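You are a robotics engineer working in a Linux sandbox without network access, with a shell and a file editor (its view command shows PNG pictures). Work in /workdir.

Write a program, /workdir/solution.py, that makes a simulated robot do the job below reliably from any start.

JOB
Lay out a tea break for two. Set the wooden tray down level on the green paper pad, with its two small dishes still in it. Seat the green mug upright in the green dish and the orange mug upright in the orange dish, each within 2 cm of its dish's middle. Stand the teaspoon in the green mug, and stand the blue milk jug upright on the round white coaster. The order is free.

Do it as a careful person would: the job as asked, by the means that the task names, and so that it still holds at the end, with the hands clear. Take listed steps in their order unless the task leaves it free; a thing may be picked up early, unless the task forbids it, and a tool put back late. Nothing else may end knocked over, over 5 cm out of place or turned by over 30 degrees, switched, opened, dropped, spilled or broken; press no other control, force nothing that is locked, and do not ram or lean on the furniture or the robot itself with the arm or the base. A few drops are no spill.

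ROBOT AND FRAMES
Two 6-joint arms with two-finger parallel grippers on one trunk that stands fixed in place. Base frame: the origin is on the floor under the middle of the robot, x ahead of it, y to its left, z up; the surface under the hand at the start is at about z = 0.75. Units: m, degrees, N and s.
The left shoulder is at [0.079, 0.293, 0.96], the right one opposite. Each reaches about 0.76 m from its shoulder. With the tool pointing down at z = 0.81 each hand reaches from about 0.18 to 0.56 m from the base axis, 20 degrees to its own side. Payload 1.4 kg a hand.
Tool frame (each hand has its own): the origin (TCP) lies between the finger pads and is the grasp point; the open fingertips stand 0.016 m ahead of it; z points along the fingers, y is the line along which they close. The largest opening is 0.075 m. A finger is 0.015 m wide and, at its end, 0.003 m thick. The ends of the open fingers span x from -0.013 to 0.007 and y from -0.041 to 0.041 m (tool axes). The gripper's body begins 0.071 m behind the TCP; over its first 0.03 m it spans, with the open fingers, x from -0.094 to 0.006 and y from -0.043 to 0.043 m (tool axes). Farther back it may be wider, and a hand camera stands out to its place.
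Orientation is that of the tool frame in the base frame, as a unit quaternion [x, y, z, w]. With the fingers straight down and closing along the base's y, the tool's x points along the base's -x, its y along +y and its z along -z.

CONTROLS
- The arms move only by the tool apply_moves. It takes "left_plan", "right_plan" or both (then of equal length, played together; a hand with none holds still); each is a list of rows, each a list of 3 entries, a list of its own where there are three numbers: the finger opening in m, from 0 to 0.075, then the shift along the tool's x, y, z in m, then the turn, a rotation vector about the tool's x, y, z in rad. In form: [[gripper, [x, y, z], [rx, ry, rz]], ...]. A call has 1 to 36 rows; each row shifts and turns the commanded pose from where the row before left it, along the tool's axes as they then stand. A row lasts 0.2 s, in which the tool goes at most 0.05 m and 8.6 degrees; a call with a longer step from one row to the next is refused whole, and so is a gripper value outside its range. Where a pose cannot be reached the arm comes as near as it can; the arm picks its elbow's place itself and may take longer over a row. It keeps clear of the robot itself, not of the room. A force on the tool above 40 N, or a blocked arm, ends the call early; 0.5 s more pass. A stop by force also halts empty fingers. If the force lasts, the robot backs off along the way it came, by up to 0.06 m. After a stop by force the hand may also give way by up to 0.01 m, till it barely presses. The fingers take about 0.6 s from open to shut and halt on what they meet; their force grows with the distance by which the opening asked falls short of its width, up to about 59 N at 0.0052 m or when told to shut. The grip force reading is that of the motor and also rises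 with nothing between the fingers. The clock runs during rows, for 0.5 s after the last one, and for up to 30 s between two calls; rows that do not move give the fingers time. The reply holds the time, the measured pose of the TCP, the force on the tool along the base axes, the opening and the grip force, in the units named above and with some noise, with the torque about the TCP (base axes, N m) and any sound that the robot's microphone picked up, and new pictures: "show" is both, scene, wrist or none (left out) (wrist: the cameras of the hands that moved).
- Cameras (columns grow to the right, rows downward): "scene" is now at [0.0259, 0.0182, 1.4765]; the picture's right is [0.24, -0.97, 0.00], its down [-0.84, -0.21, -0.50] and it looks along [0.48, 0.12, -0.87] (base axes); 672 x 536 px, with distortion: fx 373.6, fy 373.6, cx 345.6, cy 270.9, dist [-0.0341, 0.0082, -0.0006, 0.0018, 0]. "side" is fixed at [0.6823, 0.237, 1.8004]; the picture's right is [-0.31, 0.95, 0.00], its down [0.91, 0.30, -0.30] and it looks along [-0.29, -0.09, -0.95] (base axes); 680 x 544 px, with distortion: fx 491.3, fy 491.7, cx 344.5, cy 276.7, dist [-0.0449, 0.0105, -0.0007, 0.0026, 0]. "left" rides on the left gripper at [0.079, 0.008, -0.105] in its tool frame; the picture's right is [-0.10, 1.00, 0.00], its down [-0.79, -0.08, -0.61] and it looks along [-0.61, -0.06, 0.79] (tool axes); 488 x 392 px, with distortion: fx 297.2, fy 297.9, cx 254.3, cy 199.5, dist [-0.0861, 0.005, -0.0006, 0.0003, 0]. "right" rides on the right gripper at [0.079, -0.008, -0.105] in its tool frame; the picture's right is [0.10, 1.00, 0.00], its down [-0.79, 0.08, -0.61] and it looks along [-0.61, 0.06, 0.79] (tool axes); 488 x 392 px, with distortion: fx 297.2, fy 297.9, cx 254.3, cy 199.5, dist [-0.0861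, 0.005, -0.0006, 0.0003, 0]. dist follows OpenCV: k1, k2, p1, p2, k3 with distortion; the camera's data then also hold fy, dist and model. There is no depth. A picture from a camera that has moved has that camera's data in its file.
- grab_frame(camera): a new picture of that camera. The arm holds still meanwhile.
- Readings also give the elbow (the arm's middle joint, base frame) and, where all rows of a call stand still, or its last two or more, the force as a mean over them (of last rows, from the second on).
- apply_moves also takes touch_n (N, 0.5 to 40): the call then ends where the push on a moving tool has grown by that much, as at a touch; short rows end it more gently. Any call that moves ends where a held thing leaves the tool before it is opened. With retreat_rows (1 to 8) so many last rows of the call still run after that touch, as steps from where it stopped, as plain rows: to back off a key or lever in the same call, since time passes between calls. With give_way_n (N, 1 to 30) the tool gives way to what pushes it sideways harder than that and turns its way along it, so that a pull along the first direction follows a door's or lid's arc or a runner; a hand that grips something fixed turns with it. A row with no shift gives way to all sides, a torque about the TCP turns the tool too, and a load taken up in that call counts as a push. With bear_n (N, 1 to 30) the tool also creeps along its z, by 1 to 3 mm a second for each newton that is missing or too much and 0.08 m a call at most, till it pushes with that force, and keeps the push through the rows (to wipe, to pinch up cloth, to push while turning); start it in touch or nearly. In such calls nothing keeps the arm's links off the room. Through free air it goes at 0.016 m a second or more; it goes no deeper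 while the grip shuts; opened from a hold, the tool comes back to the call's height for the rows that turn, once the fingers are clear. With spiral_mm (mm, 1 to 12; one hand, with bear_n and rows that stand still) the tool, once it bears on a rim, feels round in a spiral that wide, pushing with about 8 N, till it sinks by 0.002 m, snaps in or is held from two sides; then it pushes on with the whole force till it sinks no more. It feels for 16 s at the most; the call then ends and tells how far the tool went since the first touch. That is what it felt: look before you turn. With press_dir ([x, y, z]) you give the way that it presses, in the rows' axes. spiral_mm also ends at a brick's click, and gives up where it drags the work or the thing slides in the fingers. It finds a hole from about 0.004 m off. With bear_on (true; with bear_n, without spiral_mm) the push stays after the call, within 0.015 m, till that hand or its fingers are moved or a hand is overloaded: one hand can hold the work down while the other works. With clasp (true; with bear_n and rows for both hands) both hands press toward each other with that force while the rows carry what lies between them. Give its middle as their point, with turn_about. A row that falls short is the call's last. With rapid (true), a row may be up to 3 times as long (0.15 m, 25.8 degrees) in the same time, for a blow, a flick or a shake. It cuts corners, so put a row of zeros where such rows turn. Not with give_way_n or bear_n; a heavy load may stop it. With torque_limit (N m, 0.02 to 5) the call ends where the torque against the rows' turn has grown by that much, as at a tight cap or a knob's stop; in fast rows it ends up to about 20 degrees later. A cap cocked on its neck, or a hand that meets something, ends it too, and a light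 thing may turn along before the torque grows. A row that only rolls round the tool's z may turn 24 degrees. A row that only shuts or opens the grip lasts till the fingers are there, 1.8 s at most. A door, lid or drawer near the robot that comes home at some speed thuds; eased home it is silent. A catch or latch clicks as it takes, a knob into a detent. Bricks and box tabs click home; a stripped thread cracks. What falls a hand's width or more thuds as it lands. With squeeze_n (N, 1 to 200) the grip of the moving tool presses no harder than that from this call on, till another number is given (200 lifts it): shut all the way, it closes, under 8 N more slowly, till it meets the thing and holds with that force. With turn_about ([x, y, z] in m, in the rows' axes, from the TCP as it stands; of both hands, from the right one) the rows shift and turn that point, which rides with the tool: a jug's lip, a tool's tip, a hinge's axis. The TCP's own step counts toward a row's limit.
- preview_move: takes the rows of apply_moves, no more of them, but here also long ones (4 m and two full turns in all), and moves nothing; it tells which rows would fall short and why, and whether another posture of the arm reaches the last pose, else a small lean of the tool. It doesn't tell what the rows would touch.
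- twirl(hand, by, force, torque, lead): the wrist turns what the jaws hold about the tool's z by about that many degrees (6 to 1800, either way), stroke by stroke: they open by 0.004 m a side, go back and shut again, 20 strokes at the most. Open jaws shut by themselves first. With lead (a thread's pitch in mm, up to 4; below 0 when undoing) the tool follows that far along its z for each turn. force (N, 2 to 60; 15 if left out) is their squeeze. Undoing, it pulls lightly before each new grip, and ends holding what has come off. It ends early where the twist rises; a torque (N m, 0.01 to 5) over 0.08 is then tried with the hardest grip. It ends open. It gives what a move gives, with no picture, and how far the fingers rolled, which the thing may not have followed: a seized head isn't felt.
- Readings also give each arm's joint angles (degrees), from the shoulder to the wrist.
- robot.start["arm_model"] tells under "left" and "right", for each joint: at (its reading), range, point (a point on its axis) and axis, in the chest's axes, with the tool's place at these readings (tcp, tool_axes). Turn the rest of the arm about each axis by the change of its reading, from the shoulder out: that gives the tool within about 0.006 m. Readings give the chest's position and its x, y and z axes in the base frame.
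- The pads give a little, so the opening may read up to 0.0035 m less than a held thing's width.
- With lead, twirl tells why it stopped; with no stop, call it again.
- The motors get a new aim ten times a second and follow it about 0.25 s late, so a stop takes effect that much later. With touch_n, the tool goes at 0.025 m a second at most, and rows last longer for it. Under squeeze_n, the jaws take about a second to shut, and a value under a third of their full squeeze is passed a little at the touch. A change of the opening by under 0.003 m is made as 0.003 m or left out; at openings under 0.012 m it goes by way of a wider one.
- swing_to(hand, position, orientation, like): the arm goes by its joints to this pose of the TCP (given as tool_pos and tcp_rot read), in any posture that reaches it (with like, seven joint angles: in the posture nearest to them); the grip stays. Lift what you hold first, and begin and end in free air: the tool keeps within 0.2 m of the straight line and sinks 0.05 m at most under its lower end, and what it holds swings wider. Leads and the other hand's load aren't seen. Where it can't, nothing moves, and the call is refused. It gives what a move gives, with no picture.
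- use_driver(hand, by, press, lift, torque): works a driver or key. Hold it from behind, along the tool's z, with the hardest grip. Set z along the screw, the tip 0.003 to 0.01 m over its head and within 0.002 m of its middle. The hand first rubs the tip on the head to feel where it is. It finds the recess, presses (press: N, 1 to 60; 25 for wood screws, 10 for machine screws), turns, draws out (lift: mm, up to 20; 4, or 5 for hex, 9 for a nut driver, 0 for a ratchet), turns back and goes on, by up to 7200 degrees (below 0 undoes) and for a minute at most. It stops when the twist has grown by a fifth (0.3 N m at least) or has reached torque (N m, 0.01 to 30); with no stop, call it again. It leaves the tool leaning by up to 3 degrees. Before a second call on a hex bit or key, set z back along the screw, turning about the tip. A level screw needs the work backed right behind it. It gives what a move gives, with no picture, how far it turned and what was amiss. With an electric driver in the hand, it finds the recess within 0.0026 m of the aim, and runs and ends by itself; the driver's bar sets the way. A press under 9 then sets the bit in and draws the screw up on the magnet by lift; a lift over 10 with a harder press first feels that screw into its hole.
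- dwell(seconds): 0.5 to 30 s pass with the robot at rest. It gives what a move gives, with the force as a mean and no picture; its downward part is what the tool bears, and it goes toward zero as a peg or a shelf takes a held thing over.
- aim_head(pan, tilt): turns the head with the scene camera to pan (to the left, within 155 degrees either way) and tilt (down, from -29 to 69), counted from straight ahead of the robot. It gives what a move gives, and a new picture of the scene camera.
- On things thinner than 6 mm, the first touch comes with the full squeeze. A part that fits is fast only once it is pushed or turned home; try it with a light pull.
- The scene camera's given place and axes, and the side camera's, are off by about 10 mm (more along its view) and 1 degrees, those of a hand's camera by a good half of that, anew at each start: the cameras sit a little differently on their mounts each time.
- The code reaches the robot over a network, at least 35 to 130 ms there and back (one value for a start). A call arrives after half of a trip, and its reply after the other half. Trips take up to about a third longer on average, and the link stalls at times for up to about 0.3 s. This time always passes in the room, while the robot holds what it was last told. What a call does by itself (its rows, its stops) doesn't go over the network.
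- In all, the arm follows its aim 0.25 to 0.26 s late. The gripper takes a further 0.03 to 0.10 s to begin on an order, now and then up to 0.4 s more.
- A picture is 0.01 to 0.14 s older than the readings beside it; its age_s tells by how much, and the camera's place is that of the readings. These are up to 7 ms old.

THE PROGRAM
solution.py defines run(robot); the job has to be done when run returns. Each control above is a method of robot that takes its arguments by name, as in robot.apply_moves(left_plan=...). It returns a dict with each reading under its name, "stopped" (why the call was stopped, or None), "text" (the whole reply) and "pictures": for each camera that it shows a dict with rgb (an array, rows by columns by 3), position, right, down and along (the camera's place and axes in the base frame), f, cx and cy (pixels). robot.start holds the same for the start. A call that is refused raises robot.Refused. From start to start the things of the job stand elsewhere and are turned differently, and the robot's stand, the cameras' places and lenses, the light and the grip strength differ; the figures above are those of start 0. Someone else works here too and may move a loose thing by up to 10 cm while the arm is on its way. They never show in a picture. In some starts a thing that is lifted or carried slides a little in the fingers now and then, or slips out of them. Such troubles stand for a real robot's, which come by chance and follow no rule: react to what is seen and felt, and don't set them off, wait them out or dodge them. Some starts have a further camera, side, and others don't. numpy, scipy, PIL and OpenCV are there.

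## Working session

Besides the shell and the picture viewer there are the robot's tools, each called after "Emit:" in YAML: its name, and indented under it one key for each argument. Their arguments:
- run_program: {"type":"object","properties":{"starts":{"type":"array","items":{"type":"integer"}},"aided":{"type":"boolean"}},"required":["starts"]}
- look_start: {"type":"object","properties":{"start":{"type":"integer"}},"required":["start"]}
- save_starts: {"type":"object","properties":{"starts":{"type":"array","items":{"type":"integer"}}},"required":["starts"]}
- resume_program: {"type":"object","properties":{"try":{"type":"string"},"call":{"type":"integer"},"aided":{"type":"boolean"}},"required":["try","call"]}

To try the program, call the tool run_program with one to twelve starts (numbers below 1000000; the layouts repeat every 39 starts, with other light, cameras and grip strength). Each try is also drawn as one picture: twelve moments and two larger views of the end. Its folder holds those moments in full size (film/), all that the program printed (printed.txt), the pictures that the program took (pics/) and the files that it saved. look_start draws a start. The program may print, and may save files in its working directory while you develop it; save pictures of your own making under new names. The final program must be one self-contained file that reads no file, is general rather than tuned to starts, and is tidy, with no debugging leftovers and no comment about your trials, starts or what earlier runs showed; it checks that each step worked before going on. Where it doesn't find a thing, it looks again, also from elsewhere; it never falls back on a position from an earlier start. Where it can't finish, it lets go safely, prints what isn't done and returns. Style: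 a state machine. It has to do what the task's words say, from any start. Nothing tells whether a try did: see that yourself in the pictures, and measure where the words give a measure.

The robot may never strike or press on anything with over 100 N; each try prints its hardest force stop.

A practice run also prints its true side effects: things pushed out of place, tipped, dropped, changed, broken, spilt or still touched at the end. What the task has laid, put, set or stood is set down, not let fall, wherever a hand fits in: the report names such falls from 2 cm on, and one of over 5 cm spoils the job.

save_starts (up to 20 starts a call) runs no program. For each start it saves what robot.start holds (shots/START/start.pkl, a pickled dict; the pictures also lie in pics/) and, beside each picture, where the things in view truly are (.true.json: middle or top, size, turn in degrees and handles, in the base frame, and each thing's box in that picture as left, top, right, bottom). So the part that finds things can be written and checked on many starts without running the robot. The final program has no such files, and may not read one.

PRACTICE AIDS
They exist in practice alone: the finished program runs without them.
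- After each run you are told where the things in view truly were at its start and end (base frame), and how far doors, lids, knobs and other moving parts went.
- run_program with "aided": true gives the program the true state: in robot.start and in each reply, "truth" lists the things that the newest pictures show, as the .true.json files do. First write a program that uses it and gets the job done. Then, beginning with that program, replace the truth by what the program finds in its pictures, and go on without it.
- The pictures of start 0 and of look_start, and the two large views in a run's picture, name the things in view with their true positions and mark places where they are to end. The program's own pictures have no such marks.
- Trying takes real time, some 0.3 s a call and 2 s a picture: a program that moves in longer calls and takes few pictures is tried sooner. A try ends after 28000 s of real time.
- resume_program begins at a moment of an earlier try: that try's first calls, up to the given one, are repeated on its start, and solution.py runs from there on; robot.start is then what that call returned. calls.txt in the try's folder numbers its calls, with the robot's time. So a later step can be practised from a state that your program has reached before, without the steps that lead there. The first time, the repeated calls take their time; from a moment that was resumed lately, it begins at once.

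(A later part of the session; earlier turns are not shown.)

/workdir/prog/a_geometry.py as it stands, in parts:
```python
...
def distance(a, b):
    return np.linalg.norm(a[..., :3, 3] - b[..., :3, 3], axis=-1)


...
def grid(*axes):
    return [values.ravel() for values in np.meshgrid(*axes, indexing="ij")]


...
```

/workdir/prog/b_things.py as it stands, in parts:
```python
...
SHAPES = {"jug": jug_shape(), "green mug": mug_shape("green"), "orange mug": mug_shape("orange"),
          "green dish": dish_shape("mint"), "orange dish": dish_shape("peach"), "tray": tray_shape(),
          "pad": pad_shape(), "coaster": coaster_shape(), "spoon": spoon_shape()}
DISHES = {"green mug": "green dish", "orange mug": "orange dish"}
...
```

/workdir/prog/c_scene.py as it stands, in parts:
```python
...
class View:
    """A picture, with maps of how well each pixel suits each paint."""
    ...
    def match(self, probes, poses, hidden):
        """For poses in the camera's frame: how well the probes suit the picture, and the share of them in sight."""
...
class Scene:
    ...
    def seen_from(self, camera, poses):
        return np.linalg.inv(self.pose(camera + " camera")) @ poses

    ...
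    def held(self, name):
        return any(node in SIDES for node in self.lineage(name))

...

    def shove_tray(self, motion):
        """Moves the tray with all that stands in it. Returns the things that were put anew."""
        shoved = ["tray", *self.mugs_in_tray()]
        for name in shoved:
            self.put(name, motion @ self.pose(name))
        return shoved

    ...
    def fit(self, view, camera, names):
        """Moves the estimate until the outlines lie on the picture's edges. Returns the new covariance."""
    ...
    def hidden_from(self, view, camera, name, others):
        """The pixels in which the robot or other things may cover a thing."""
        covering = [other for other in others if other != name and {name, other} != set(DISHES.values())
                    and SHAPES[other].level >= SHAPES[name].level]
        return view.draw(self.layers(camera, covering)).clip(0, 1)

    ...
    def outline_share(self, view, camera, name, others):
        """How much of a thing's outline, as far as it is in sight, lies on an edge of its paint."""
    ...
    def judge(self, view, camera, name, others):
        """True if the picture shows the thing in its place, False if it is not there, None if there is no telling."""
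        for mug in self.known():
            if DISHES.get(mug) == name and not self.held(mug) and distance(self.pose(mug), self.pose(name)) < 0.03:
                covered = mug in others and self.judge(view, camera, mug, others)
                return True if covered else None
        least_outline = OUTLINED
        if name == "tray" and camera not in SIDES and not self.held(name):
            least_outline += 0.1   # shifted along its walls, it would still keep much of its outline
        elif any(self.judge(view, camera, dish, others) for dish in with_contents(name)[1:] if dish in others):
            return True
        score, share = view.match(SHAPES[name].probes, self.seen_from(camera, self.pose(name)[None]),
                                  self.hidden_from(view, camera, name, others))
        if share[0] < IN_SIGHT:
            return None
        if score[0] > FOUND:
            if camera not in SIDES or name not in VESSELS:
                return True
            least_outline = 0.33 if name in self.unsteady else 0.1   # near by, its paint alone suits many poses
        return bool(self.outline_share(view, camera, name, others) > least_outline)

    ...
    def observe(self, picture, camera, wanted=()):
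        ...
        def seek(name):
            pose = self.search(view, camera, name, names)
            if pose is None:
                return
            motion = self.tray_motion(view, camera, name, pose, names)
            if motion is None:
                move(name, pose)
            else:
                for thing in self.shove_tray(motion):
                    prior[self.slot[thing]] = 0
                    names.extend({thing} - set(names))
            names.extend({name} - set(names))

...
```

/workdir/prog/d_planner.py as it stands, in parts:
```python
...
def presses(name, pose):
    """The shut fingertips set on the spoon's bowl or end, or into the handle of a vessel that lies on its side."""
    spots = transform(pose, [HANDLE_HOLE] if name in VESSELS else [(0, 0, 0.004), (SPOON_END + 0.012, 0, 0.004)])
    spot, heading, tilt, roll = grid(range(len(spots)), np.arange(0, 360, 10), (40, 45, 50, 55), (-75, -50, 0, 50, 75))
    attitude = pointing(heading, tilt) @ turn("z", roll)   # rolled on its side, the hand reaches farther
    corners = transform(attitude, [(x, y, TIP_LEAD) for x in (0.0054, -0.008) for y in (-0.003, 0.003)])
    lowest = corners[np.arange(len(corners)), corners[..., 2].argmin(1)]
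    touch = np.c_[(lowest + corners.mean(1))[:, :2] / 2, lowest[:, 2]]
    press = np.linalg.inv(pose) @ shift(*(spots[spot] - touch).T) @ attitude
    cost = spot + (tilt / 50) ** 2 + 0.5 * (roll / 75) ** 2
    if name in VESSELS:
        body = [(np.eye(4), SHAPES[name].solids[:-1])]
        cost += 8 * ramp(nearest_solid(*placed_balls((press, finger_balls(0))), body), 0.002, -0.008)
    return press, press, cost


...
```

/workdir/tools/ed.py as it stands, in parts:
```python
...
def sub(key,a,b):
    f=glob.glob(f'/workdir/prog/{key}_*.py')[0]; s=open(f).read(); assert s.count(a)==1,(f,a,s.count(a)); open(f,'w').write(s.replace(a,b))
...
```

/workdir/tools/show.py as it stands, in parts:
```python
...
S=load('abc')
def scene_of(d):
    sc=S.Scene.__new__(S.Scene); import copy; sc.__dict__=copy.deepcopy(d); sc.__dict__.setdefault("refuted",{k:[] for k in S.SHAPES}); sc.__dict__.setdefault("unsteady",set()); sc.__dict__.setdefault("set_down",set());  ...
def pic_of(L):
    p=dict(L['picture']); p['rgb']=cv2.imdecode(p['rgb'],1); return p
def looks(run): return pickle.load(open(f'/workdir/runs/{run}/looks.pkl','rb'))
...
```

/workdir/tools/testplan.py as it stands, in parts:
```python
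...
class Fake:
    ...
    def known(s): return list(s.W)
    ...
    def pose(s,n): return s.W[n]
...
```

```bash
cd /workdir && cat prog/a_geometry.py prog/b_things.py prog/e_arm.py
```

```text
"""Lays out a tea break for two.

The program has four layers: geometry, a picture of the scene that is kept up to date from the
cameras (Scene), a planner that picks grasps and paths in it (Planner), and a state machine that
moves one thing at a time and checks each step (TeaBreak).

Poses are 4 x 4 matrices, mostly in batches. Lengths are in metres, angles in degrees.
"""
from collections import Counter
from copy import deepcopy
from dataclasses import dataclass, replace
from itertools import accumulate, chain, product

import cv2
import numpy as np
from scipy.spatial import cKDTree
from scipy.spatial.transform import Rotation

SIDES = ("left", "right")
TABLE = 0.75
OPEN = 0.075


# ---------------------------------------------------------------- geometry

def shift(x=0.0, y=0.0, z=0.0):
    offset = np.stack(np.broadcast_arrays(x, y, z), -1)
    pose = np.tile(np.eye(4), offset.shape[:-1] + (1, 1))
    pose[..., :3, 3] = offset
    return pose


def turn(axis, angle):
    i, j = {"x": (1, 2), "y": (2, 0), "z": (0, 1)}[axis]
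    pose = np.tile(np.eye(4), np.shape(angle) + (1, 1))
    pose[..., i, i] = pose[..., j, j] = np.cos(np.radians(angle))
    pose[..., j, i] = np.sin(np.radians(angle))
    pose[..., i, j] = -pose[..., j, i]
    return pose


def pointing(heading, tilt=0.0, lean=0.0):
    """A tool that points down, tilted towards a heading and leant along its closing line."""
    return turn("z", heading) @ turn("y", 180 - tilt) @ turn("x", lean)


def frame(position, axes):
    pose = shift(*position)
    pose[:3, :3] = axes
    return pose


def nudge(step):
    """The pose for a shift and a rotation vector (radians)."""
    return frame(step[:3], cv2.Rodrigues(np.array(step[3:], float))[0])


def step_between(start, end):
    local = np.linalg.inv(start) @ end
    return np.r_[local[:3, 3], Rotation.from_matrix(local[:3, :3]).as_rotvec()]


def transform(pose, points):
    return np.asarray(points) @ np.swapaxes(pose[..., :3, :3], -1, -2) + pose[..., None, :3, 3]


def distance(a, b):
    return np.linalg.norm(a[..., :3, 3] - b[..., :3, 3], axis=-1)


def tilt_of(pose):
    return np.degrees(np.arccos(np.clip(pose[..., 2, 2], -1, 1)))


def on_its_side(pose):
    return tilt_of(pose) > 68


def yaw_of(pose):
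    return np.degrees(np.arctan2(pose[..., 1, 0], pose[..., 0, 0]))


def levelled(pose, height):
    return shift(pose[0, 3], pose[1, 3], height) @ turn("z", yaw_of(pose))


def at_height(pose, height):
    return shift(z=height - pose[..., 2, 3]) @ pose


def wrap(angle):
    return (angle + 180) % 360 - 180


def ramp(value, zero, one):
    return np.clip((value - zero) / (one - zero), 0, 1)


def grid(*axes):
    return [values.ravel() for values in np.meshgrid(*axes, indexing="ij")]


# ---------------------------------------------------------------- the arms

ARM_BASE = {"left": (0.06, 0.3, 0.96), "right": (0.06, -0.3, 0.96)}
SHOULDER, UPPER_ARM, FOREARM, WRIST = 0.02, 0.264, (-0.06, 0.0, 0.245), 0.074
FORE, CROOK = np.linalg.norm(FOREARM), np.arctan2(-FOREARM[0], FOREARM[2])
HAND = (0.044, 0.0, 0.1663)
JOINT_MIN = np.array([-140.0, -86.0, 19.0, -87.0, -87.0, -117.0])
JOINT_MAX = np.array([140.0, 116.0, 172.0, 87.0, 87.0, 117.0])
BENT = 39.0   # with the elbow straighter than this, the hand takes seconds to come to where it is read


def link_poses(side, joints):
    """The pose of each of the six joints, then that of the tool."""
    offsets = (ARM_BASE[side], (SHOULDER, 0, 0), (0, 0, UPPER_ARM), FOREARM, (0, 0, WRIST), (0, 0, 0))
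    poses = [np.eye(4)]
    for offset, axis, angle in zip(offsets, "zyyyxz", np.moveaxis(joints, -1, 0)):
        poses.append(poses[-1] @ shift(*offset) @ turn(axis, angle))
    return poses[1:] + [poses[-1] @ shift(*HAND)]


def tool_pose(side, joints):
    return link_poses(side, joints)[-1]


def stretch_at(elbow):
    """The distance from shoulder to wrist."""
    return np.sqrt(UPPER_ARM ** 2 + FORE ** 2 + 2 * UPPER_ARM * FORE * np.cos(np.radians(elbow) - CROOK))


def joints_for(side, tool, straightest=JOINT_MIN[2]):
    """Joint angles for a tool pose. Out of reach the elbow is past its limit by a degree for each millimetre."""
    wrist = tool[..., :3, 3] - tool[..., :3, :3] @ np.array(HAND) - ARM_BASE[side]
    swing = np.arctan2(wrist[..., 1], wrist[..., 0])
    local = turn("z", -np.degrees(swing)) @ tool
    yaw = -np.arcsin(np.clip(local[..., 1, 2], -1, 1))
    pitch = np.arctan2(local[..., 0, 2], local[..., 2, 2]) % (2 * np.pi)
    roll = np.arctan2(local[..., 1, 0], local[..., 1, 1])
    out = np.hypot(wrist[..., 0], wrist[..., 1]) - SHOULDER - WRIST * np.sin(pitch)
    up = wrist[..., 2] - WRIST * np.cos(pitch)
    stretch = np.minimum(np.hypot(out, up), stretch_at(straightest))
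    bend = np.arccos(np.clip((stretch ** 2 - UPPER_ARM ** 2 - FORE ** 2) / (2 * UPPER_ARM * FORE), -1, 1))
    shoulder = np.arctan2(out, up) - np.arctan2(FORE * np.sin(bend), UPPER_ARM + FORE * np.cos(bend))
    elbow = bend + CROOK
    beyond = np.radians(1000 * (np.hypot(out, up) - stretch))
    return np.degrees(np.stack([swing, shoulder, elbow - beyond, pitch - shoulder - elbow, yaw, roll], -1))


def joint_room(joints):
    """Degrees left in the tightest joint, or millimetres of reach if that is less. Below zero is out of reach."""
    reach = 1000 * (stretch_at(JOINT_MIN[2]) - stretch_at(np.maximum(joints[..., 2], JOINT_MIN[2])))
    return np.minimum(np.minimum(joints - JOINT_MIN, JOINT_MAX - joints).min(-1), reach)


def within_limits(joints):
    return np.clip(joints, JOINT_MIN, JOINT_MAX)


def reaching(side, tool, straightest=JOINT_MIN[2]):
    """The joint angles within their limits that come nearest to a tool pose."""
    joints = within_limits(joints_for(side, tool, straightest))
    joints[..., 2] = np.maximum(joints[..., 2], straightest)
    return joints


def jacobian(side, joints):
    """The step of the tool, along its own axes, for each radian of each joint."""
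    *links, tool = link_poses(side, joints)
    columns = []
    for link, axis in zip(links, (2, 1, 1, 1, 0, 2)):
        local = np.linalg.inv(tool) @ link
        columns.append(np.r_[np.cross(local[:3, 3], local[:3, axis]), local[:3, axis]])
    return np.transpose(columns)


# Balls (x, y, z, radius) that cover the hand, in the tool frame, and the links, by their index.
PALM_BALLS = np.array([(x, y, -0.083, 0.013) for x in (-0.082, -0.056, -0.03, -0.005) for y in (-0.031, 0, 0.031)]
                      + [(-0.044, 0, -0.12, 0.034), (-0.044, 0, -0.166, 0.038),
                         (0.02, 0, -0.12, 0.008), (0.052, 0, -0.118, 0.008), (0.085, 0, -0.113, 0.016)])
FINGER_BALLS = np.array([(0.003, 0.001, 0.014, 0.002), (-0.006, 0.001, 0.014, 0.002), (0.001, 0.003, -0.005, 0.004),
                         (-0.017, 0.003, -0.005, 0.004), (-0.002, 0.007, -0.028, 0.008), (-0.03, 0.007, -0.028, 0.008),
                         (-0.006, 0.012, -0.055, 0.012), (-0.045, 0.012, -0.055, 0.012),
                         (-0.006, 0.013, -0.078, 0.013), (-0.078, 0.013, -0.078, 0.013)])
LINK_BALLS = {2: np.array([(0, 0, 0, 0.05)] + [(-0.06, 0, z, 0.04) for z in (0.06, 0.12, 0.18, 0.245)]),
              3: np.array([(-0.07, 0, 0.074, 0.044), (-0.05, 0, 0.02, 0.035)])}


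def finger_balls(gap):
    one = FINGER_BALLS + (0, gap / 2, 0, 0)
    return np.vstack([one, one * (1, -1, 1, 1)])


# ---------------------------------------------------------------- the things

def ring(radius, z, count=40):
    angles = np.arange(count) * 2 * np.pi / count
    return np.c_[radius * np.cos(angles), radius * np.sin(angles), np.full(count, z)]


def lathe(*profile, count=40):
    return np.vstack([ring(radius, z, count) for radius, z in profile])


def oblong(half_x, half_y, z, count=12):
    corners = np.array([(-1, -1), (1, -1), (1, 1), (-1, 1), (-1, -1)]) * (half_x, half_y)
    flat = np.vstack([np.linspace(a, b, count, endpoint=False) for a, b in zip(corners, corners[1:])])
    return np.c_[flat, np.full(len(flat), z)]


def tube(sections):
    """Convex pieces that join each cross-section to the next."""
    return [np.vstack(pair) for pair in zip(sections, sections[1:])]


def handle_sections(x, z, reach, rise, thick, wide):
    """Cross-sections of a handle that loops round (x, z)."""
    around = np.arange(8) * np.pi / 4
    return np.array([np.c_[x + (reach + thick * np.cos(around)) * np.cos(angle), wide * np.sin(around),
                           z + (rise + thick * np.cos(around)) * np.sin(angle)]
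                     for angle in np.radians(np.linspace(-105, 110, 9))])


@dataclass
class Probe:
    """Points of a thing at which a picture must show a paint."""
    paint: str
    points: np.ndarray
    beside: tuple = ()          # sets of points just off the thing, each of which must look different
    facing: np.ndarray = None   # for each point, the side from which it can be seen
    against: str = "table"      # the paint that is expected beside it


@dataclass
class Shape:
    """A kind of thing. Its origin is at its foot; a handle points along x, the spoon's stem against it."""
    parts: list              # (paint, convex pieces), in the order in which they cover each other
    probes: list
    solids: list             # rounded blocks to keep clear of: x, half length, half width, rounding, bottom, top
    level: int               # things of a higher level stand on those of a lower one
    yaws: range = range(1)   # the turns at which the probes are tried
    weight: float = 0.0
    findable: float = 0.4    # the share of it that must be in sight for it to be found anew
    lying: tuple = ()        # each tilt and roll at which it can rest on its side and its handle


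MUG_HEIGHT, MUG_RADIUS, MUG_FLOOR = 0.095, 0.039, 0.008
MUG_HANDLE = (0.0448, 0.057, 0.027, 0.0285)
HANDLE_HOLE = (0.057, 0, 0.06)   # of the mugs and of the jug
PAD_HEIGHT, COASTER_HEIGHT, TRAY_FLOOR, DISH_SEAT = 0.007, 0.005, 0.005, 0.0175
TRAY_HALF, PAD_HALF = np.array([0.085, 0.1]), np.array([0.106, 0.1405])
SPOON_TIP, SPOON_END = 0.022, -0.118
STEM_X, STEM_HALF, STEM_Z = np.transpose([(SPOON_END, 0.004, 0.002), (-0.098, 0.0048, 0.008), (-0.073, 0.0035, 0.012),
                                          (-0.043, 0.002, 0.013), (-0.021, 0.002, 0.0105)])
SPOON_UPRIGHT = turn("y", 90) @ shift(-SPOON_TIP, 0, -0.009)   # standing on its tip
END_FOR_END = shift(z=MUG_HEIGHT) @ turn("x", 180)


def mug_shape(paint):
    body = lathe((0.0328, 0), (0.0373, 0.005), (0.0395, 0.0965))
    wall = lathe((0.034, 0.015), (0.036, 0.045), (0.038, 0.08), count=20)
    mouth = lathe((0.031, 0.095), (0.02, 0.095), count=12)
    return Shape(
        parts=[(paint, [body] + tube(handle_sections(*MUG_HANDLE, 0.0045, 0.007))),
               ("mouth", [ring(0.038, 0.0965)]), ("mouth", [ring(0.032, 0)])],   # the foot is as pale as the inside
        probes=[Probe(paint, wall, facing=wall * (1, 1, 0)), Probe("mouth", mouth, facing=mouth * (0, 0, 1))],
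        solids=[(0, 0, 0, MUG_RADIUS, 0, MUG_HEIGHT), (0.055, 0.015, 0, 0.007, 0.025, 0.09)],
        level=3, weight=3.2, lying=((89, 64),))


def jug_shape():
    spout = [(-0.038, y, 0.1005) for y in (-0.003, 0.003)]
    body = [lathe((0.0247, 0), (0.0325, 0.02), (0.0371, 0.038), (0.0345, 0.055), (0.0297, 0.074)),
            lathe((0.0297, 0.074), (0.028, 0.085)), np.vstack([lathe((0.028, 0.085), (0.0303, 0.1005)), spout])]
    return Shape(
        parts=[("blue", body + tube(handle_sections(0.04, 0.065, 0.032, 0.027, 0.004, 0.006)))],
        probes=[Probe("blue", lathe((0.019, 0.008), (0.031, 0.038), (0.024, 0.097), count=16))],
        solids=[(0, 0, 0, 0.037, 0, 0.062), (0, 0, 0, 0.03, 0.062, 0.1), (-0.03, 0.004, 0, 0.005, 0.085, 0.1),
                (0.05, 0.02, 0, 0.006, 0.034, 0.096)],
        level=3, weight=3.0, lying=((76, 60), (96, 68)))


def spoon_shape():
    bowl = np.vstack([ring(1, 0.0105) * (SPOON_TIP, 0.0145, 1), ring(1, 0.002) * (0.011, 0.007, 1)])
    stem = tube([np.array([(x, y, z + dz) for y in (-half, half) for dz in (-0.001, 0.001)])
                 for x, half, z in zip(STEM_X, STEM_HALF, STEM_Z)])
    along = np.linspace(SPOON_END + 0.006, -0.03, 20)
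    spine = np.c_[along, 0 * along, np.interp(along, STEM_X, STEM_Z)]
    return Shape(
        parts=[("steel", [bowl] + stem)],
        probes=[Probe("steel", ring(0.008, 0.01, 14), [ring(radius, 0.01, 14) for radius in (-0.03, 0.03)]),
                Probe("steel", spine, [spine + (0, y, 0) for y in (-0.013, 0.013)])],
        solids=[(-0.056, 0.056, 0, 0.006, 0, 0.014), (0, 0.007, 0, 0.015, 0, 0.012)],
        level=1, yaws=range(0, 360, 2), weight=0.3, findable=0.55)


def tray_shape():
    out = np.sign(oblong(1, 1, 0)) * (abs(oblong(1, 1, 0)) == 1)
    foot, top = oblong(*TRAY_HALF, 0), oblong(*TRAY_HALF, 0.03)
    return Shape(
        parts=[("wood", [np.vstack([oblong(0.083, 0.099, z) for z in (0, 0.029)])]),
               ("shade", [oblong(0.079, 0.094, 0.029)])],
        probes=[Probe("wood", foot - 0.003 * out + (0, 0, 0.011), [foot + 0.008 * out], out + (0, 0, 0.2)),
                Probe("wood", top - 0.006 * out - (0, 0, 0.002), [top + 0.007 * out], (0, 0, 0.2) - out)],
        solids=[(0, *TRAY_HALF, 0, 0, 0.03)],
        level=1, yaws=range(-90, 90, 5), weight=4.2)


def dish_shape(paint):
    return Shape(
        parts=[(paint, [ring(0.045, 0.0185)])],
        probes=[Probe(paint, ring(0.035, 0.015), [ring(0.054, 0.018)], against="shade")],
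        solids=[(0, 0, 0, 0.036, 0, 0.011), (0, 0, 0, 0.045, 0.011, 0.018)],
        level=2)


def pad_shape():
    return Shape(
        parts=[("paper", [oblong(*PAD_HALF + 0.001, PAD_HEIGHT)])],
        probes=[Probe("paper", ring(0.098, PAD_HEIGHT, 24)),
                Probe("paper", oblong(*PAD_HALF - 0.011, PAD_HEIGHT), [oblong(*PAD_HALF + 0.011, PAD_HEIGHT)])],
        solids=[(0, *PAD_HALF, 0, 0, PAD_HEIGHT)],
        level=0, yaws=range(-90, 90, 4))


def coaster_shape():
    return Shape(
        parts=[("white", [ring(0.047, COASTER_HEIGHT)])],
        probes=[Probe("white", ring(0.04, COASTER_HEIGHT), [ring(0.056, COASTER_HEIGHT)])],
        solids=[(0, 0, 0, 0.047, 0, COASTER_HEIGHT)],
        level=0)


SHAPES = {"jug": jug_shape(), "green mug": mug_shape("green"), "orange mug": mug_shape("orange"),
          "green dish": dish_shape("mint"), "orange dish": dish_shape("peach"), "tray": tray_shape(),
          "pad": pad_shape(), "coaster": coaster_shape(), "spoon": spoon_shape()}
DISHES = {"green mug": "green dish", "orange mug": "orange dish"}
SUPPORTS = {"tray": "pad", **DISHES, "jug": "coaster", "spoon": "green mug"}   # in the order of the work
VESSELS = ("jug", *DISHES)
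PLATE_HALF, PLATE_TOP = (0.15, 0.45), 0.89   # the plate on which the arms stand


def with_contents(name):
    return (name, *DISHES.values()) if name == "tray" else (name,)


def skin_balls(name):
    """Points spread over the outside of a thing, as balls without a radius."""
    points = np.vstack([piece for _, pieces in SHAPES[name].parts for piece in pieces])
    chosen = [points[0]]
    while len(chosen) < 30:
        chosen.append(points[np.linalg.norm(points[:, None] - chosen, axis=2).min(1).argmax()])
    return np.c_[chosen, np.zeros(len(chosen))]


SKINS = {name: skin_balls(name) for name in SHAPES}


def can_faces():
    """Points and normals on the wall, ends and handle of a can that stands in for a toppled vessel."""
    wall = lathe(*[(0.036, z) for z in (0.012, 0.036, 0.06, 0.084)], count=16)
    ends = lathe((0.022, 0), (0.026, MUG_HEIGHT), count=12)
    loop = np.tile(handle_sections(*MUG_HANDLE, 0, 0)[1:-1, 0], (2, 1))
    return ((wall, wall * (1, 1, 0) / 0.036), (ends, np.sign(ends - MUG_HEIGHT / 2) * (0, 0, 1)),
            (loop, np.repeat([(0, 1, 0), (0, -1, 0)], len(loop) // 2, 0)))


def finger_pieces(gap):
    sections = [np.array([(x, y, z) for x in (0.0054, back) for y in (0, thick)]) + (0, gap / 2 + 0.0004, 0)
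                for z, back, thick in ((0.016, -0.008, 0.003), (-0.009, -0.024, 0.0067), (-0.03, -0.038, 0.0156),
                                       (-0.05, -0.052, 0.0243), (-0.071, -0.066, 0.0233))]
    return [piece * (1, side, 1) for piece in tube(sections) for side in (1, -1)]


def palm_pieces(gap):
    blocks = ((-0.029, 0, 0.041, gap / 2 + 0.03, -0.065), (-0.046, 0.005, 0.044, 0.065, -0.068))
    return [np.vstack([oblong(half_x, half_y, z) + (x, y, 0) for z in (-0.1, front)])
            for x, y, half_x, half_y, front in blocks]


def arm_pieces(side, joints, gap):
    """Convex pieces that amply cover an arm as seen from afar."""
    links = link_poses(side, joints)
    corners = np.transpose(grid(*[(-1, 1)] * 3))
    foot, upper_arm = (np.array([(0, 0, z, 0.05) for z in ends]) for ends in ((-0.05, 0), (0, UPPER_ARM)))
    groups = [(links[0], foot), (links[1], upper_arm), (links[2], LINK_BALLS[2]), (links[3], LINK_BALLS[3])]
    groups += [(links[-1], balls) for balls in (PALM_BALLS[:-3], PALM_BALLS[-3:], *np.split(finger_balls(gap), 2))]
    return [transform(pose, (balls[:, None, :3] + corners * (0.012 + 0.7 * balls[:, None, 3:])).reshape(-1, 3))
            for pose, balls in groups]
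# ---------------------------------------------------------------- moving an arm

STIFFNESS = np.array([80.0, 80.0, 90.0, 15.0, 16.0, 18.0])   # N m per radian
FRICTION = np.array([0.2, 0.6, 0.35, 0.35, 0.3, 0.25])      # degrees by which a moving joint stays behind
FAST, STEADY, SLOW, GENTLE = (0.04, 7.0), (0.022, 5.0), (0.011, 2.5), (0.005, 1.5)   # shift and turn per row
RESTING_ROWS = 3   # at the end of a move: a picture only agrees with the readings once the hand is still


class Stopped(Exception):
    """A move was cut short by a push on the hand, or by the loss of what it held."""


def friction_lead(joints):
    """By how much each joint's command must run ahead along a way."""
    def next_lead(lead, step):
        return np.clip(lead + 4 * step, -FRICTION, FRICTION)

    return np.array(list(accumulate(np.diff(joints, axis=0), next_lead, initial=np.zeros(6))))


def eased(side, joints, pace):
    """A tool pose for each row of a move along a way, easing in and out."""
    poses = tool_pose(side, joints)
    steps = np.array([step_between(a, b) for a, b in zip(poses, poses[1:])])
    rows = np.r_[0, np.cumsum(np.max([np.linalg.norm(steps[:, :3], axis=1) / pace[0],
                                      np.degrees(np.linalg.norm(steps[:, 3:], axis=1)) / pace[1],
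                                      abs(np.diff(joints, axis=0)).max(1) / 9], axis=0) + 1e-6)]
    count = int(rows[-1]) + (3 if rows[-1] > 2 else 1)
    speed = np.minimum(np.minimum(np.arange(1, count + 1), np.arange(count, 0, -1)) / 3, 1)
    times = np.cumsum(np.r_[speed, np.zeros(RESTING_ROWS)]) / speed.sum() * rows[-1]
    return tool_pose(side, np.transpose([np.interp(times, rows, angle) for angle in joints.T]))


class Arm:
    """Moves one arm through true poses, allowing for its reading errors, its sag and its friction."""

    def __init__(self, robot, scene, side):
        self.robot, self.scene, self.side = robot, scene, side
        self.aim = scene.reading(side)
        self.opening = OPEN
        self.load = None          # weight and its centre in the tool frame
        self.trim = np.zeros(6)   # joint angles added to make up for what the arm fell short by

    @property
    def pose(self):
        return self.scene.pose(self.side)

    @property
    def gap(self):
        return self.scene.gap[self.side]

    def sag(self, joints):
        if self.load is None:
            return np.zeros(6)
        weight, centre = self.load
        force = -weight * tool_pose(self.side, joints)[2, :3]
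        return np.degrees(jacobian(self.side, joints).T @ np.r_[force, np.cross(centre, force)] / STIFFNESS)

    def send(self, aims, **options):
        for first in range(0, len(aims), 36):
            poses = [self.aim, *aims[first:first + 36]]
            steps = map(step_between, poses, poses[1:])
            rows = [[self.opening, step[:3].tolist(), step[3:].tolist()] for step in steps]
            reply = self.robot.apply_moves(**{self.side + "_plan": rows}, **options)
            self.scene.read(reply)
            self.aim = poses[-1]
            if reply["stopped"]:
                self.aim, self.trim = self.scene.reading(self.side), np.zeros(6)
                raise Stopped(reply["stopped"])

    def follow(self, way, pace):
        """Goes along joint angles that stand for true poses."""
        joints = self.scene.joint_readings(self.side, tool_pose(self.side, way))
        joints = joints + friction_lead(joints) - [self.sag(row) for row in joints] + self.trim
        fade = np.linspace(1, 0, len(joints))[:, None] ** 2
        joints += fade * (joints_for(self.side, self.aim) - joints[0])
        self.send(eased(self.side, np.clip(joints, JOINT_MIN - (1, 1, 3, 0.5, 0.5, 0.5), JOINT_MAX + 0.5), pace))
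        if self.scene.joints[self.side][2] < BENT - 5:
            self.scene.read(self.robot.dwell(seconds=4))

    def go(self, target, pace=SLOW):
        self.follow(line(self.side, self.pose, target), pace)

    def make_up_for(self, target):
        """Adds what the arm now falls short of a pose by to its coming moves."""
        short = self.scene.joint_readings(self.side, target) - self.scene.joints[self.side]
        self.trim = np.clip(self.trim + 0.8 * short, -5, 5)

    def settle(self, target, tolerance=0.002, tries=3):
        for _ in range(tries):
            if distance(self.pose, target) < tolerance:
                break
            self.make_up_for(target)
            self.go(target)

    def relax(self):
        """Stops pulling or pushing: the command comes to where the tool is."""
        self.load, self.trim = None, np.zeros(6)
        self.go(self.pose)

    def set_fingers(self, opening, squeeze=FULL_SQUEEZE, rows=3):
        self.opening = opening
        self.send([self.aim] * rows, squeeze_n=squeeze)
```

```bash
cd /workdir && cat tools/nt.sh; cat src/devlog.py; grep -n "L4[5-9]\|L5[0-3]" runs/032_start25/notes.txt | cut -c1-260
```

```text
#!/bin/bash
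# nt.sh RUN [pattern-to-start] [states]
awk -v p="${2:-begin}" '$0~p{on=1} on' /workdir/runs/$1/notes.txt | awk '/^  L/{printf "%s", $0; next} /^(survey|carry|set_down)/{printf " |%s",substr($1,1,3); next} {printf "\n%s",$0}' | sed 's/  */ /g; s/\[ /[/g; s/ t0\/0//g; s/ y0//g' | sed -n "2,$((${3:-20}+1))p" | cut -c1-${4:-420}; echo


# ---- development harness
import pickle,traceback,copy,time,sys
LOG=[]; JOB=[]; NOTES=open('notes.txt','w'); TRUTH=[[]]; NOW=[0]; PREV={}
def say(*a): print(*a,file=NOTES,flush=True)
def true_poses(T,prev):
    out={}
    for keys,nm,off,dy in ((('green mug','orange mug'),'mug',.0187,0),(('green dish','orange dish'),'dish',0,90),(('jug',),'jug',.0185,0),(('pad',),'pad',0,0),(('tray',),'tray',0,90),(('coaster',),'coaster',0,0),(('spoon',),'teaspoon',-.048,0)):
        for t in T:
            if nm in t['name']:
                P=shift(*t['centre'][:2],t['foot_top_z'][0])@turn('z',t['yaw']+dy)@shift(-off)
                if nm=='teaspoon':
                    if t['centre'][1]>.8: continue
                    CEN[0]=np.array(t['centre'])
                ks=[k for k in keys if k in prev]
                if ks: out[min(ks,key=lambda k:distance(prev[k],P))]=(P,t.get('tilt',0))
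    return out
class Spy:
    def __init__(s,r): s._r=r; s.start=r.start; s.Refused=r.Refused; LOG.append(dict(call='start',reply=r.start))
    def __getattr__(s,name):
        def f(**k):
            try: r=getattr(s._r,name)(**k)
            except s.Refused as e: say('   REFUSED',e); raise
            LOG.append(dict(call=name,args=k,reply={a:b for a,b in r.items() if a!='pictures'}))
            NOW[0]=r.get('t',NOW[0])
            if r.get('truth'): TRUTH[0]=r['truth']
            if r.get('stopped'): say('   STOPPED',len(LOG)-1,r['stopped'][:70])
            for key in r:
                if 'out of reach' in key: say('   ',len(LOG)-1,key,str(r[key])[:80])
            return r
        return f
LOOKS=[]; OFF=[np.zeros(3)]; CEN=[0]; WAS=[None]
_obs=Scene.observe
def observe(s,picture,camera,wanted=()):
    before=copy.deepcopy(s.__dict__); wanted=list(wanted); t0=time.time(); shown=_obs(s,picture,camera,wanted)
    pic=dict(picture); pic['rgb']=cv2.imencode('.png',picture['rgb'])[1]
    LOOKS.append(dict(call=len(LOG)-1,before=before,after=copy.deepcopy(s.__dict__),picture=pic,camera=camera,wanted=wanted,truth=TRUTH[0]))
    W=true_poses(TRUTH[0],{k:s.pose(k) for k in s.known()}); job=JOB[0]; out=[]
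    focus=[job.plan.name,SUPPORTS[job.plan.name]] if job.plan else []
    E=[(s.pose(k)-P)[:3,3]*(1,1,0) for k,(P,_) in W.items() if k not in s.missing and k!='spoon']; med=np.median(E,0) if len(E)>2 else OFF[0]; OFF[0]=med
    for k,(P,tilt) in W.items():
        T=s.pose(k); e=((T-P)[:3,3]-med)*1000;
        if k=='spoon': e=((T@shift(-.048,0,.007))[:3,3]-CEN[0]-med)*1000
        pass; dy=wrap(yaw_of(T)-yaw_of(P))
        if k in('tray','pad'): dy=(dy+90)%180-90
        if 'dish' in k or k=='coaster': dy=0
        if k in focus[:1] or k in focus and s.held(focus[0]) or (np.abs(e).max()>15 or abs(dy)>15) and not (k=="spoon" and s.spoon_in_mug()): out.append('%s%s(%d %d %d y%d t%d/%d)'%(k[:1]+k.split()[-1][:1] if ' ' in k else k[:2],'' if k in shown else '?',*np.round(e),round(dy),round(tilt_of(T)),round(tilt)))
    say('  L%d%s'%(len(LOOKS)-1,camera[:2]),*out,'MISSING %s'%sorted(s.missing) if s.missing!=WAS[0] else ''); WAS[0]=set(s.missing)
    return shown
Scene.observe=observe
def wrapstate(n):
    f=getattr(TeaBreak,n)
    def g(s):
        x=''
        if s.plan and n not in('survey','choose','search','finish'):
            a=s.arm; x='%s%s %s %s gap%.1f'%(s.plan.name,'' if s.plan.final else '*',a.side[0],np.round(a.pose[:3,3]*1000).astype(int),a.gap*1000)
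            if n=='approach': x+=' cost%.1f tilt%d'%(s.plan.cost,180-tilt_of(s.grasp_pose()))
            if n in('grasp','lift','back_off'): x+=' off%s'%np.round(step_between(s.grasp_pose(),a.pose)*[1e3,1e3,1e3,57,57,57]).astype(int)
            if n=='let_go': x+=' off%s'%np.round((s.scene.pose(s.plan.name)-s.plan.goal)[:3,3]*1000).astype(int)
        if n!='choose': say('%s c%d t%d'%(n,len(LOG)-1,NOW[0]),x)
        return f(s)
    setattr(TeaBreak,n,g)
for n in 'begin survey choose search approach drag grasp lift bring_near carry set_down let_go back_off recover finish'.split(): wrapstate(n)
_init=TeaBreak.__init__
def init(s,r): _init(s,r); JOB.append(s)
TeaBreak.__init__=init
_run=run
def run(robot):
    try: _run(Spy(robot))
    except Exception: traceback.print_exc(file=sys.stdout)
    finally:
        pickle.dump(LOG,open('log.pkl','wb')); pickle.dump(LOOKS,open('looks.pkl','wb'))
        if JOB: print('tries',dict(JOB[0].tries),'stops',JOB[0].stops,'t',NOW[0])
79:  L45ri om(-34 34 72 y0 t89/89) 
81:  L46ri om(-35 33 72 y-1 t87/86) od?(0 0 1 y0 t0/0) 
83:  L47ri om(1 0 0 y2 t1/1) od?(-1 0 1 y0 t0/0) 
85:  L48sc om(1 0 0 y2 t1/1) od?(0 0 1 y0 t0/0) MISSING ['orange dish']
86:  L49ri om?(0 -1 0 y1 t1/1) od?(-1 0 1 y0 t0/0) 
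87:  L50ri om?(2 -1 1 y1 t0/1) od?(-1 0 1 y0 t0/0) 
89:  L51ri om?(2 0 0 y2 t0/1) od?(0 0 1 y0 t0/0) 
91:  L52ri om(1 -1 1 y1 t1/0) 
93:  L53sc om(0 0 0 y0 t1/0) 
```

```bash
cd /workdir && cat tools/show.py | head -60; cat src/topple.py src/vmug.py src/dragtest.py; cat tools/res.py
```

```text
from dev import *
S=load('abc')
def scene_of(d):
    sc=S.Scene.__new__(S.Scene); import copy; sc.__dict__=copy.deepcopy(d); sc.__dict__.setdefault("refuted",{k:[] for k in S.SHAPES}); sc.__dict__.setdefault("unsteady",set()); sc.__dict__.setdefault("set_down",set()); sc.__dict__.setdefault("casts",{k:[] for k in ("scene","side","left","right")}); return sc
def pic_of(L):
    p=dict(L['picture']); p['rgb']=cv2.imdecode(p['rgb'],1); return p
def looks(run): return pickle.load(open(f'/workdir/runs/{run}/looks.pkl','rb'))
if __name__=='__main__':
    ims=[];lab=[]; redo='-r' in sys.argv; raw='-n' in sys.argv
    for a in sys.argv[1:]:
        if a[0]=='-': continue
        if '_' in a: LK=looks(a); continue
        L=LK[int(a)]; p=pic_of(L); sc=scene_of(L['before' if redo else 'after'])
        if redo: print(a,sorted(sc.observe(p,L['camera'],L['wanted'])))
        im=p['rgb'][...,::-1].copy() if raw else draw(S,sc,p,L['camera'],1)
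        if L['camera']=='scene' and '-f' not in sys.argv:
            c=S.View(p).pixels((np.linalg.inv(sc.pose('scene camera'))@sc.pose('tray'))[:3,3]); im=draw(S,sc,p,'scene',2.5) if not raw else cv2.resize(im,None,fx=2.5,fy=2.5)
            im=cv2.getRectSubPix(im,(488,392),tuple(c*2.5))
        ims.append(cv2.resize(im,(488,392))); lab.append(a)
    mont(ims,'out/m1.png',min(4,len(ims)),1,lab)
for k in list(SUPPORTS):
    if k not in VICTIMS: del SUPPORTS[k]
RNG=np.random.default_rng(); DONE=set(); _choose=TeaBreak.choose; TIP=[False]
def choose(s):
    for name in VICTIMS:
        if name in DONE or name not in VESSELS or name in s.scene.missing or (name in DISHES and not s.in_place('tray')): continue
        DONE.add(name); P=s.scene.pose(name)
        for k in range(30):
            h=RNG.uniform(-SPREAD,SPREAD); rolls=np.r_[60:121:20,240:301:20]; xy=P[:2,3]+RNG.uniform(-.05,.05,2)+(.05*(name=='jug'),0)
            goals=shift(*xy,TABLE+.028)@turn('z',h)@turn('y',48)@turn('z',rolls)
            land=shift(*xy,TABLE)@turn('z',h)@shift(np.array([0,.08]))
            if s.planner.thing_clearance(name,land,'coaster').min()<0.01: continue
            plan=s.planner.best_plan(name,goals,0.*rolls,GRASPS[name],False)
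            if plan and plan.cost<6: s.plan=plan; TIP[0]=h; return s.approach
        say('NO TOPPLE',name)
    return _choose(s)
TeaBreak.choose=choose
_let=TeaBreak.let_go
def let_go(s):
    if TIP[0] is False: return _let(s)
    arm=s.arm; arm.relax(); arm.set_fingers(s.plan.opening); arm.go(standoff(arm.side,arm.pose,.07,.04)); s.scene.lose(s.plan.name); say('TOPPLED',s.plan.name.split()[0],round(TIP[0])); TIP[0]=False
    return s.survey
TeaBreak.let_go=let_go
VICTIMS=('tray','green mug','orange mug'); SPREAD=150
for k in list(SUPPORTS):
    if k!='spoon': del SUPPORTS[k]
TRIES_PER_THING=1
Planner.plan=lambda s,name: s.drag_plan(name)
_drag=TeaBreak.drag
def drag(s):
    say('DRAG from',np.round(s.scene.pose('spoon')[:2,3]*1000),round(yaw_of(s.scene.pose('spoon'))),'to',np.round(s.plan.goal[:2,3]*1000),'at',np.round((s.plan.grasp@shift(z=.016))[:3,3]*1000))
    r=_drag(s); return r
TeaBreak.drag=drag
import sys,glob,re
for d in sorted(glob.glob(f'/workdir/runs/{sys.argv[1]}_*')):
    out=[]
    for l in open(d+'/notes.txt'):
        w=l.split()
        if w[0] in('TOPPLED','NO'): out.append('\n   '+' '.join(w[:4]))
        if w[0]=='approach': out.append('| %s%s %s %s'%(w[3][:3],'*'*('*' in l),w[-2][4:],w[-1]))
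        if w[0] in('drag','lift','let_go','back_off','recover','search'): out.append(w[0]+(re.search(r'gap(\d+)',l)[1] if w[0]=='lift' else ''))
        if w[0][0]=='L' and w[0][-2:]=='sc':
            m=re.search(r'(ju|gm|om)\??\([^)]* (t\d+/\d+)',l)
            if m: out.append(w[0][:-2]+':'+m[2])
    print(d.split('start')[1],*out)
```

```bash
cd /workdir && cp -r prog /tmp/prog_032 && cat tools/ed.py && python3 - <<'P'
import sys; sys.path.insert(0,'tools')
from ed import *
sub('c','''    def shove_tray(self, motion):''','''    def mug_in(self, dish):
        """The mug that stands in a dish, or None."""
        for mug in self.known():
            if DISHES.get(mug) == dish and dish in self.base and not self.held(mug):
                return mug if distance(self.pose(mug), self.pose(dish)) < 0.03 else None

    def shove_tray(self, motion):''')
sub('c','''        for mug in self.known():
            if DISHES.get(mug) == name and not self.held(mug) and distance(self.pose(mug), self.pose(name)) < 0.03:
                covered = mug in others and self.judge(view, camera, mug, others)
                return True if covered else None
''','''        mug = self.mug_in(name)
        if mug:
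            return True if mug in others and self.judge(view, camera, mug, others) else None
''')
sub('c','''            if pose is None:
                return
            motion = self.tray_motion''','''            if pose is None:
                if self.mug_in(name) in names:   # too little of the dish shows for it to be found anew
                    names.append(name)
                return
            motion = self.tray_motion''')
sub('d','''    spot, heading, tilt, roll = grid(range(len(spots)), np.arange(0, 360, 10), (40, 45, 50, 55), (-75, -50, 0, 50, 75))
''','''    tilts, rolls = (10, 25, 40, 45, 50, 55), (-75, -50, 0, 50, 75)
    spot, heading, tilt, roll = grid(range(len(spots)), np.arange(0, 360, 10), tilts, rolls)
''')
P
cat tools/testlying2.py; python3 tools/res.py 032
```

```text
import glob
def sub(key,a,b):
    f=glob.glob(f'/workdir/prog/{key}_*.py')[0]; s=open(f).read(); assert s.count(a)==1,(f,a,s.count(a)); open(f,'w').write(s.replace(a,b))
def between(key,a,b,new):
    f=glob.glob(f'/workdir/prog/{key}_*.py')[0]; s=open(f).read(); i=s.index(a); j=s.index(b,i+1); open(f,'w').write(s[:i]+new+s[j:])
from dev import *
S=load('abd')
exec(open('tools/testplan.py').read().split("def ang")[0].split("S=load('abd')")[1])
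rng=np.random.default_rng(int(sys.argv[1])); res=[]
for n in range(int(sys.argv[1]),39,2):
    sc=Fake(true_poses(S,truth(n))); P=S.Planner(sc)
    p=P.plan('tray')
    if p.name!='tray': continue
    sc.move('tray',p.goal)
    for name in S.DISHES: sc.W[name]=sc.W[S.DISHES[name]]@S.shift(z=.0175)@S.turn('z',90)
    A=sc.W['jug'].copy(); D=sc.W['coaster']
    for _ in range(50):
        t=rng.uniform(); h=rng.uniform(-100,100); out=[]
        T=S.shift(*(D[:2,3]*t+A[:2,3]*(1-t)),.791)@S.turn('z',h)@S.turn('y',96)@S.turn('z',rng.choice([68,-68]))
        sc.W['jug']=T
        if S.Planner(sc).thing_clearance('jug',T[None],'coaster')[0]>0.005: break
    t0=time.time()
    for k in range(5):
        T=sc.W['jug']; q=S.Planner(sc).plan('jug'); out.append('%s %d %s'%(np.round(T[:2,3],2),np.degrees(np.arctan2(T[1,2],T[0,2])),q and '%.1f'%q.cost))
        if not q or not q.drags: break
        d=(q.goal-T)[:2,3]; sc.W['jug']=S.drawn_along('jug',T,np.degrees(np.arctan2(d[1],d[0])),np.hypot(*d))
    print(n,' > '.join(out),'%.0fs'%(time.time()-t0),flush=True)
0 | tra 2.4 tilt35 lift5 let_go | gre* 1.2 tilt19 lift6 L16:t47/46 
   TOPPLED green -50 L19:t91/89 | ora* 0.1 tilt0 lift8 L24:t91/89 
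   TOPPLED orange -95 L27:t92/89 search L30:t93/89 L32:t93/89 L34:t93/89 L36:t93/89 L38:t93/89 L40:t93/89 L42:t93/89 L44:t93/89 | gre 2.8 tilt68 back_off L46:t84/89 | gre 2.8 tilt62 back_off L49:t89/89 | gre 4.0 tilt52 lift6 L56:t0/2 let_go L62:t1/0 search L65:t1/0 L67:t1/0 L69:t1/0 L71:t1/0 L73:t1/0 L75:t1/0 L77:t1/0 L79:t1/0
10 | tra 4.7 tilt40 lift5 recover back_off | tra 5.2 tilt40 lift5 let_go | gre* 0.5 tilt10 lift7 L26:t46/47 
   TOPPLED green 100 L29:t88/89 | ora* 0.2 tilt10 back_off L32:t88/89 | gre 6.5 tilt64 lift7 L38:t1/1 
   TOPPLED green -102 L42:t4/0 search | ora 0.3 tilt9 lift6 L49:t0/1 let_go L54:t0/0
20 L0:t0/0 | tra 2.6 tilt4 lift5 let_go | gre* 0.2 tilt0 lift7 L16:t47/46 
   TOPPLED green 124 L19:t89/89 | ora* 0.4 tilt10 lift7 recover back_off L24:t89/89 | gre* 15.2 tilt40 back_off L27:t92/89 | gre 3.0 tilt81 back_off L29:t92/89 | gre 3.4 tilt58 back_off L31:t89/89 | gre* 15.7 tilt40 back_off L36:t89/89 | gre* 16.2 tilt40 back_off L41:t89/89 | gre* 16.8 tilt40 back_off L44:t89/89 | gre* 17.9 tilt40 back_off L49:t89/89 | gre* 18.3 tilt40 back_off L52:t89/89 search L55:t89/89 L57:t89/89 L59:t89/89 L61:t89/89 L63:t89/89 L65:t89/89 L67:t89/89 L69:t89/89 search L72:t89/89 L74:t89/89 L76:t89/89 L78:t89/89 L80:t89/89 | gre* 8.7 tilt40 back_off L83:t88/89 search L86:t88/89 L88:t88/89 L90:t88/89 L92:t88/89 L94:t88/89 L96:t88/89 L98:t88/89 L100:t88/89 | ora 0.1 tilt0 lift8 L106:t88/89 
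   TOPPLED orange -108 L110:t88/89 | ora 0.3 tilt5 lift6 L115:t88/89 let_go L120:t88/89
25 | tra 1.8 tilt19 lift5 let_go | gre* 0.5 tilt20 lift6 L17:t47/46 
   TOPPLED green -45 L21:t84/89 | ora* 1.0 tilt20 lift6 L26:t84/89 
   TOPPLED orange -41 L29:t84/89 | gre 2.5 tilt76 lift6 L35:t0/0 let_go L40:t1/0 | ora 4.3 tilt52 lift6 L48:t1/1 let_go L53:t1/0 search L56:t1/0 L58:t1/0 L60:t1/0 L62:t1/0 L64:t1/0 L66:t1/0 L68:t1/0 L70:t1/0 search L73:t1/0 L75:t1/0 L77:t1/0 L79:t1/0 L81:t1/0 L83:t1/0 L85:t1/0 L87:t1/0
```

```bash
cd /workdir && sed -n '/L19/,/L56/p' runs/032_start20/notes.txt | cut -c1-170
```

```text
  L19sc gm(48 -23 66 y-1 t89/89) 
approach c47 t111 orange mug* r [ 250 -521 1020] gap25.6 cost0.4 tilt10
  L20ri gm?(49 -23 66 y-1 t89/89) om(-7 -1 0 y-1 t0/0) 
  L21ri gm?(49 -23 66 y-1 t89/89) om(-7 -1 0 y-1 t0/0) 
grasp c51 t120 orange mug* r [ 273 -413  870] gap39.7 off[  1   1 -39   0   0   0]
  L22ri gm?(49 -23 67 y-1 t89/89) om(-8 -1 0 y-1 t0/0) 
lift c54 t126 orange mug* r [ 270 -420  833] gap7.0 off[0 0 0 0 0 0]
  L23ri gm?(49 -23 67 y-1 t89/89) om(-8 0 2 y-1 t1/1) od?(-2 -1 1 y0 t0/0) 
carry c56 t128 orange mug* r [ 270 -420  865] gap7.0
   STOPPED 57 stopped in row 5 (right hand): the held thing left the tool; the comma
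recover c57 t130 orange mug* r [ 272 -422  891] gap0.0
back_off c57 t130 orange mug* r [ 272 -422  891] gap0.0 off[-21  -8 -56  -5   7   2]
survey c60 t137 
  L24sc gm(50 -23 65 y-1 t89/89) om(-7 -2 0 y0 t0/0) 
approach c62 t141 green mug* r [ 250 -520 1019] gap40.0 cost15.2 tilt40
  L25ri gm(48 -24 71 y-1 t89/89) 
  L26ri gm?(48 -24 70 y-1 t89/89) MISSING ['green mug']
back_off c66 t153 green mug* r [363 193 826] gap11.8 off[-16  -6 -47   1  -2  -1]
survey c69 t160 
  L27sc gm(-30 31 65 y3 t92/89) MISSING []
approach c71 t168 green mug r [ 250 -521 1020] gap12.0 cost3.0 tilt81
  L28ri gm?(-30 31 65 y3 t92/89) MISSING ['green mug']
back_off c73 t175 green mug r [397  89 859] gap40.0 off[  7  29 -79   1  -1   0]
survey c76 t184 
  L29sc gm(-30 31 66 y3 t92/89) MISSING []
approach c78 t190 green mug r [ 251 -522 1020] gap40.0 cost3.4 tilt58
  L30ri gm?(-30 31 66 y3 t92/89) MISSING ['green mug']
back_off c80 t197 green mug r [409 110 879] gap40.0 off[ 14  20 -91   0  -1  -1]
survey c83 t205 
  L31sc gm(50 -22 65 y-1 t89/89) MISSING []
approach c85 t211 green mug* r [ 250 -521 1019] gap40.0 cost15.7 tilt40
  L32ri gm(49 -23 70 y-1 t89/89) 
  L33ri gm(49 -23 70 y-1 t89/89) 
  L34ri gm(49 -23 70 y-1 t89/89) 
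  L35ri gm(49 -23 70 y-1 t89/89) 
back_off c93 t227 green mug* r [343 203 824] gap12.0 off[-21   0 -41   0  -3   0]
survey c96 t235 
  L36sc gm(49 -23 70 y-1 t89/89) 
approach c98 t241 green mug* r [ 249 -520 1020] gap12.0 cost16.2 tilt40
  L37ri gm(48 -23 70 y-1 t89/89) 
  L38ri gm(48 -25 71 y0 t89/89) 
  L39ri gm(48 -26 70 y0 t89/89) 
  L40ri gm(48 -26 70 y0 t89/89) 
back_off c106 t255 green mug* r [353 199 826] gap11.8 off[-21  -4 -43   1  -3  -1]
survey c109 t263 
  L41sc gm(49 -25 70 y0 t89/89) 
approach c111 t269 green mug* r [ 248 -522 1019] gap12.0 cost16.8 tilt40
  L42ri gm(49 -25 70 y0 t89/89) 
  L43ri gm?(49 -25 70 y0 t89/89) MISSING ['green mug']
back_off c115 t280 green mug* r [365 195 826] gap11.8 off[-16  -6 -47   2  -2  -2]
survey c118 t288 
  L44sc gm(50 -23 65 y-1 t89/89) MISSING []
approach c120 t295 green mug* r [ 249 -522 1018] gap12.0 cost17.9 tilt40
  L45ri gm(48 -24 70 y-1 t89/89) 
  L46ri gm(49 -24 70 y-1 t89/89) 
  L47ri gm(48 -24 70 y-2 t89/89) 
  L48ri gm(48 -24 70 y-2 t89/89) 
back_off c128 t311 green mug* r [343 205 825] gap12.0 off[-20   1 -45   0  -3   0]
survey c131 t319 
  L49sc gm(48 -24 69 y-2 t89/89) 
approach c133 t325 green mug* r [ 251 -520 1020] gap12.0 cost18.3 tilt40
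  L50ri gm(48 -24 70 y-2 t89/89) 
  L51ri gm?(49 -25 70 y-2 t89/89) MISSING ['green mug']
back_off c137 t336 green mug* r [366 196 826] gap11.8 off[-16  -6 -48   1  -2  -1]
survey c140 t344 
  L52sc gm?(49 -26 70 y-2 t89/89) 
search c142 t351 
  L53si gm?(48 -25 70 y-1 t89/89) 
  L54le gm?(48 -25 70 y-1 t89/89) 
  L55sc gm?(48 -26 70 y-2 t89/89) 
  L56ri gm?(48 -25 70 y-2 t89/89) 
```

```bash
cd /workdir && export OMP_NUM_THREADS=1 && python3 tools/show.py 032_start20 25 26 28 33 35 43 46 51 && cat > /tmp/j.py <<'P'
import sys; sys.path.insert(0,'tools')
from show import *
LK=looks('032_start20')
for i in (25,26,28,30,32,33,35,43,46,51):
    L=LK[i]; sc=scene_of(L['before']); p=pic_of(L); v=S.View(p,np.median(sc.casts[L['camera']],0)); names=[n for n in sc.known() if n not in sc.missing]
    a=sc.outline_share(v,L['camera'],'green mug',names)
    sc.fit(v,L['camera'],names)
    print(i,round(a,2),round(sc.outline_share(v,L['camera'],'green mug',names),2),v.match(S.SHAPES['green mug'].probes,sc.seen_from(L['camera'],sc.pose('green mug')[None]),sc.hidden_from(v,L['camera'],'green mug',names)))
P
python3 /tmp/j.py
```

```text
25 0.03 0.44 (array([0.6938]), array([0.4339]))
26 0.23 0.21 (array([0.6793]), array([0.4483]))
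28 0.01 0.32 (array([0.2606]), array([0.824]))
30 0.3 0.33 (array([0.2677]), array([1.]))
32 0.12 0.89 (array([0.695]), array([0.3958]))
33 0.84 0.9 (array([0.6929]), array([0.3104]))
35 0.9 0.91 (array([0.6929]), array([0.3095]))
43 0.21 0.21 (array([0.6763]), array([0.4482]))
46 0.9 0.91 (array([0.6929]), array([0.3102]))
51 0.23 0.23 (array([0.6746]), array([0.4471]))
```

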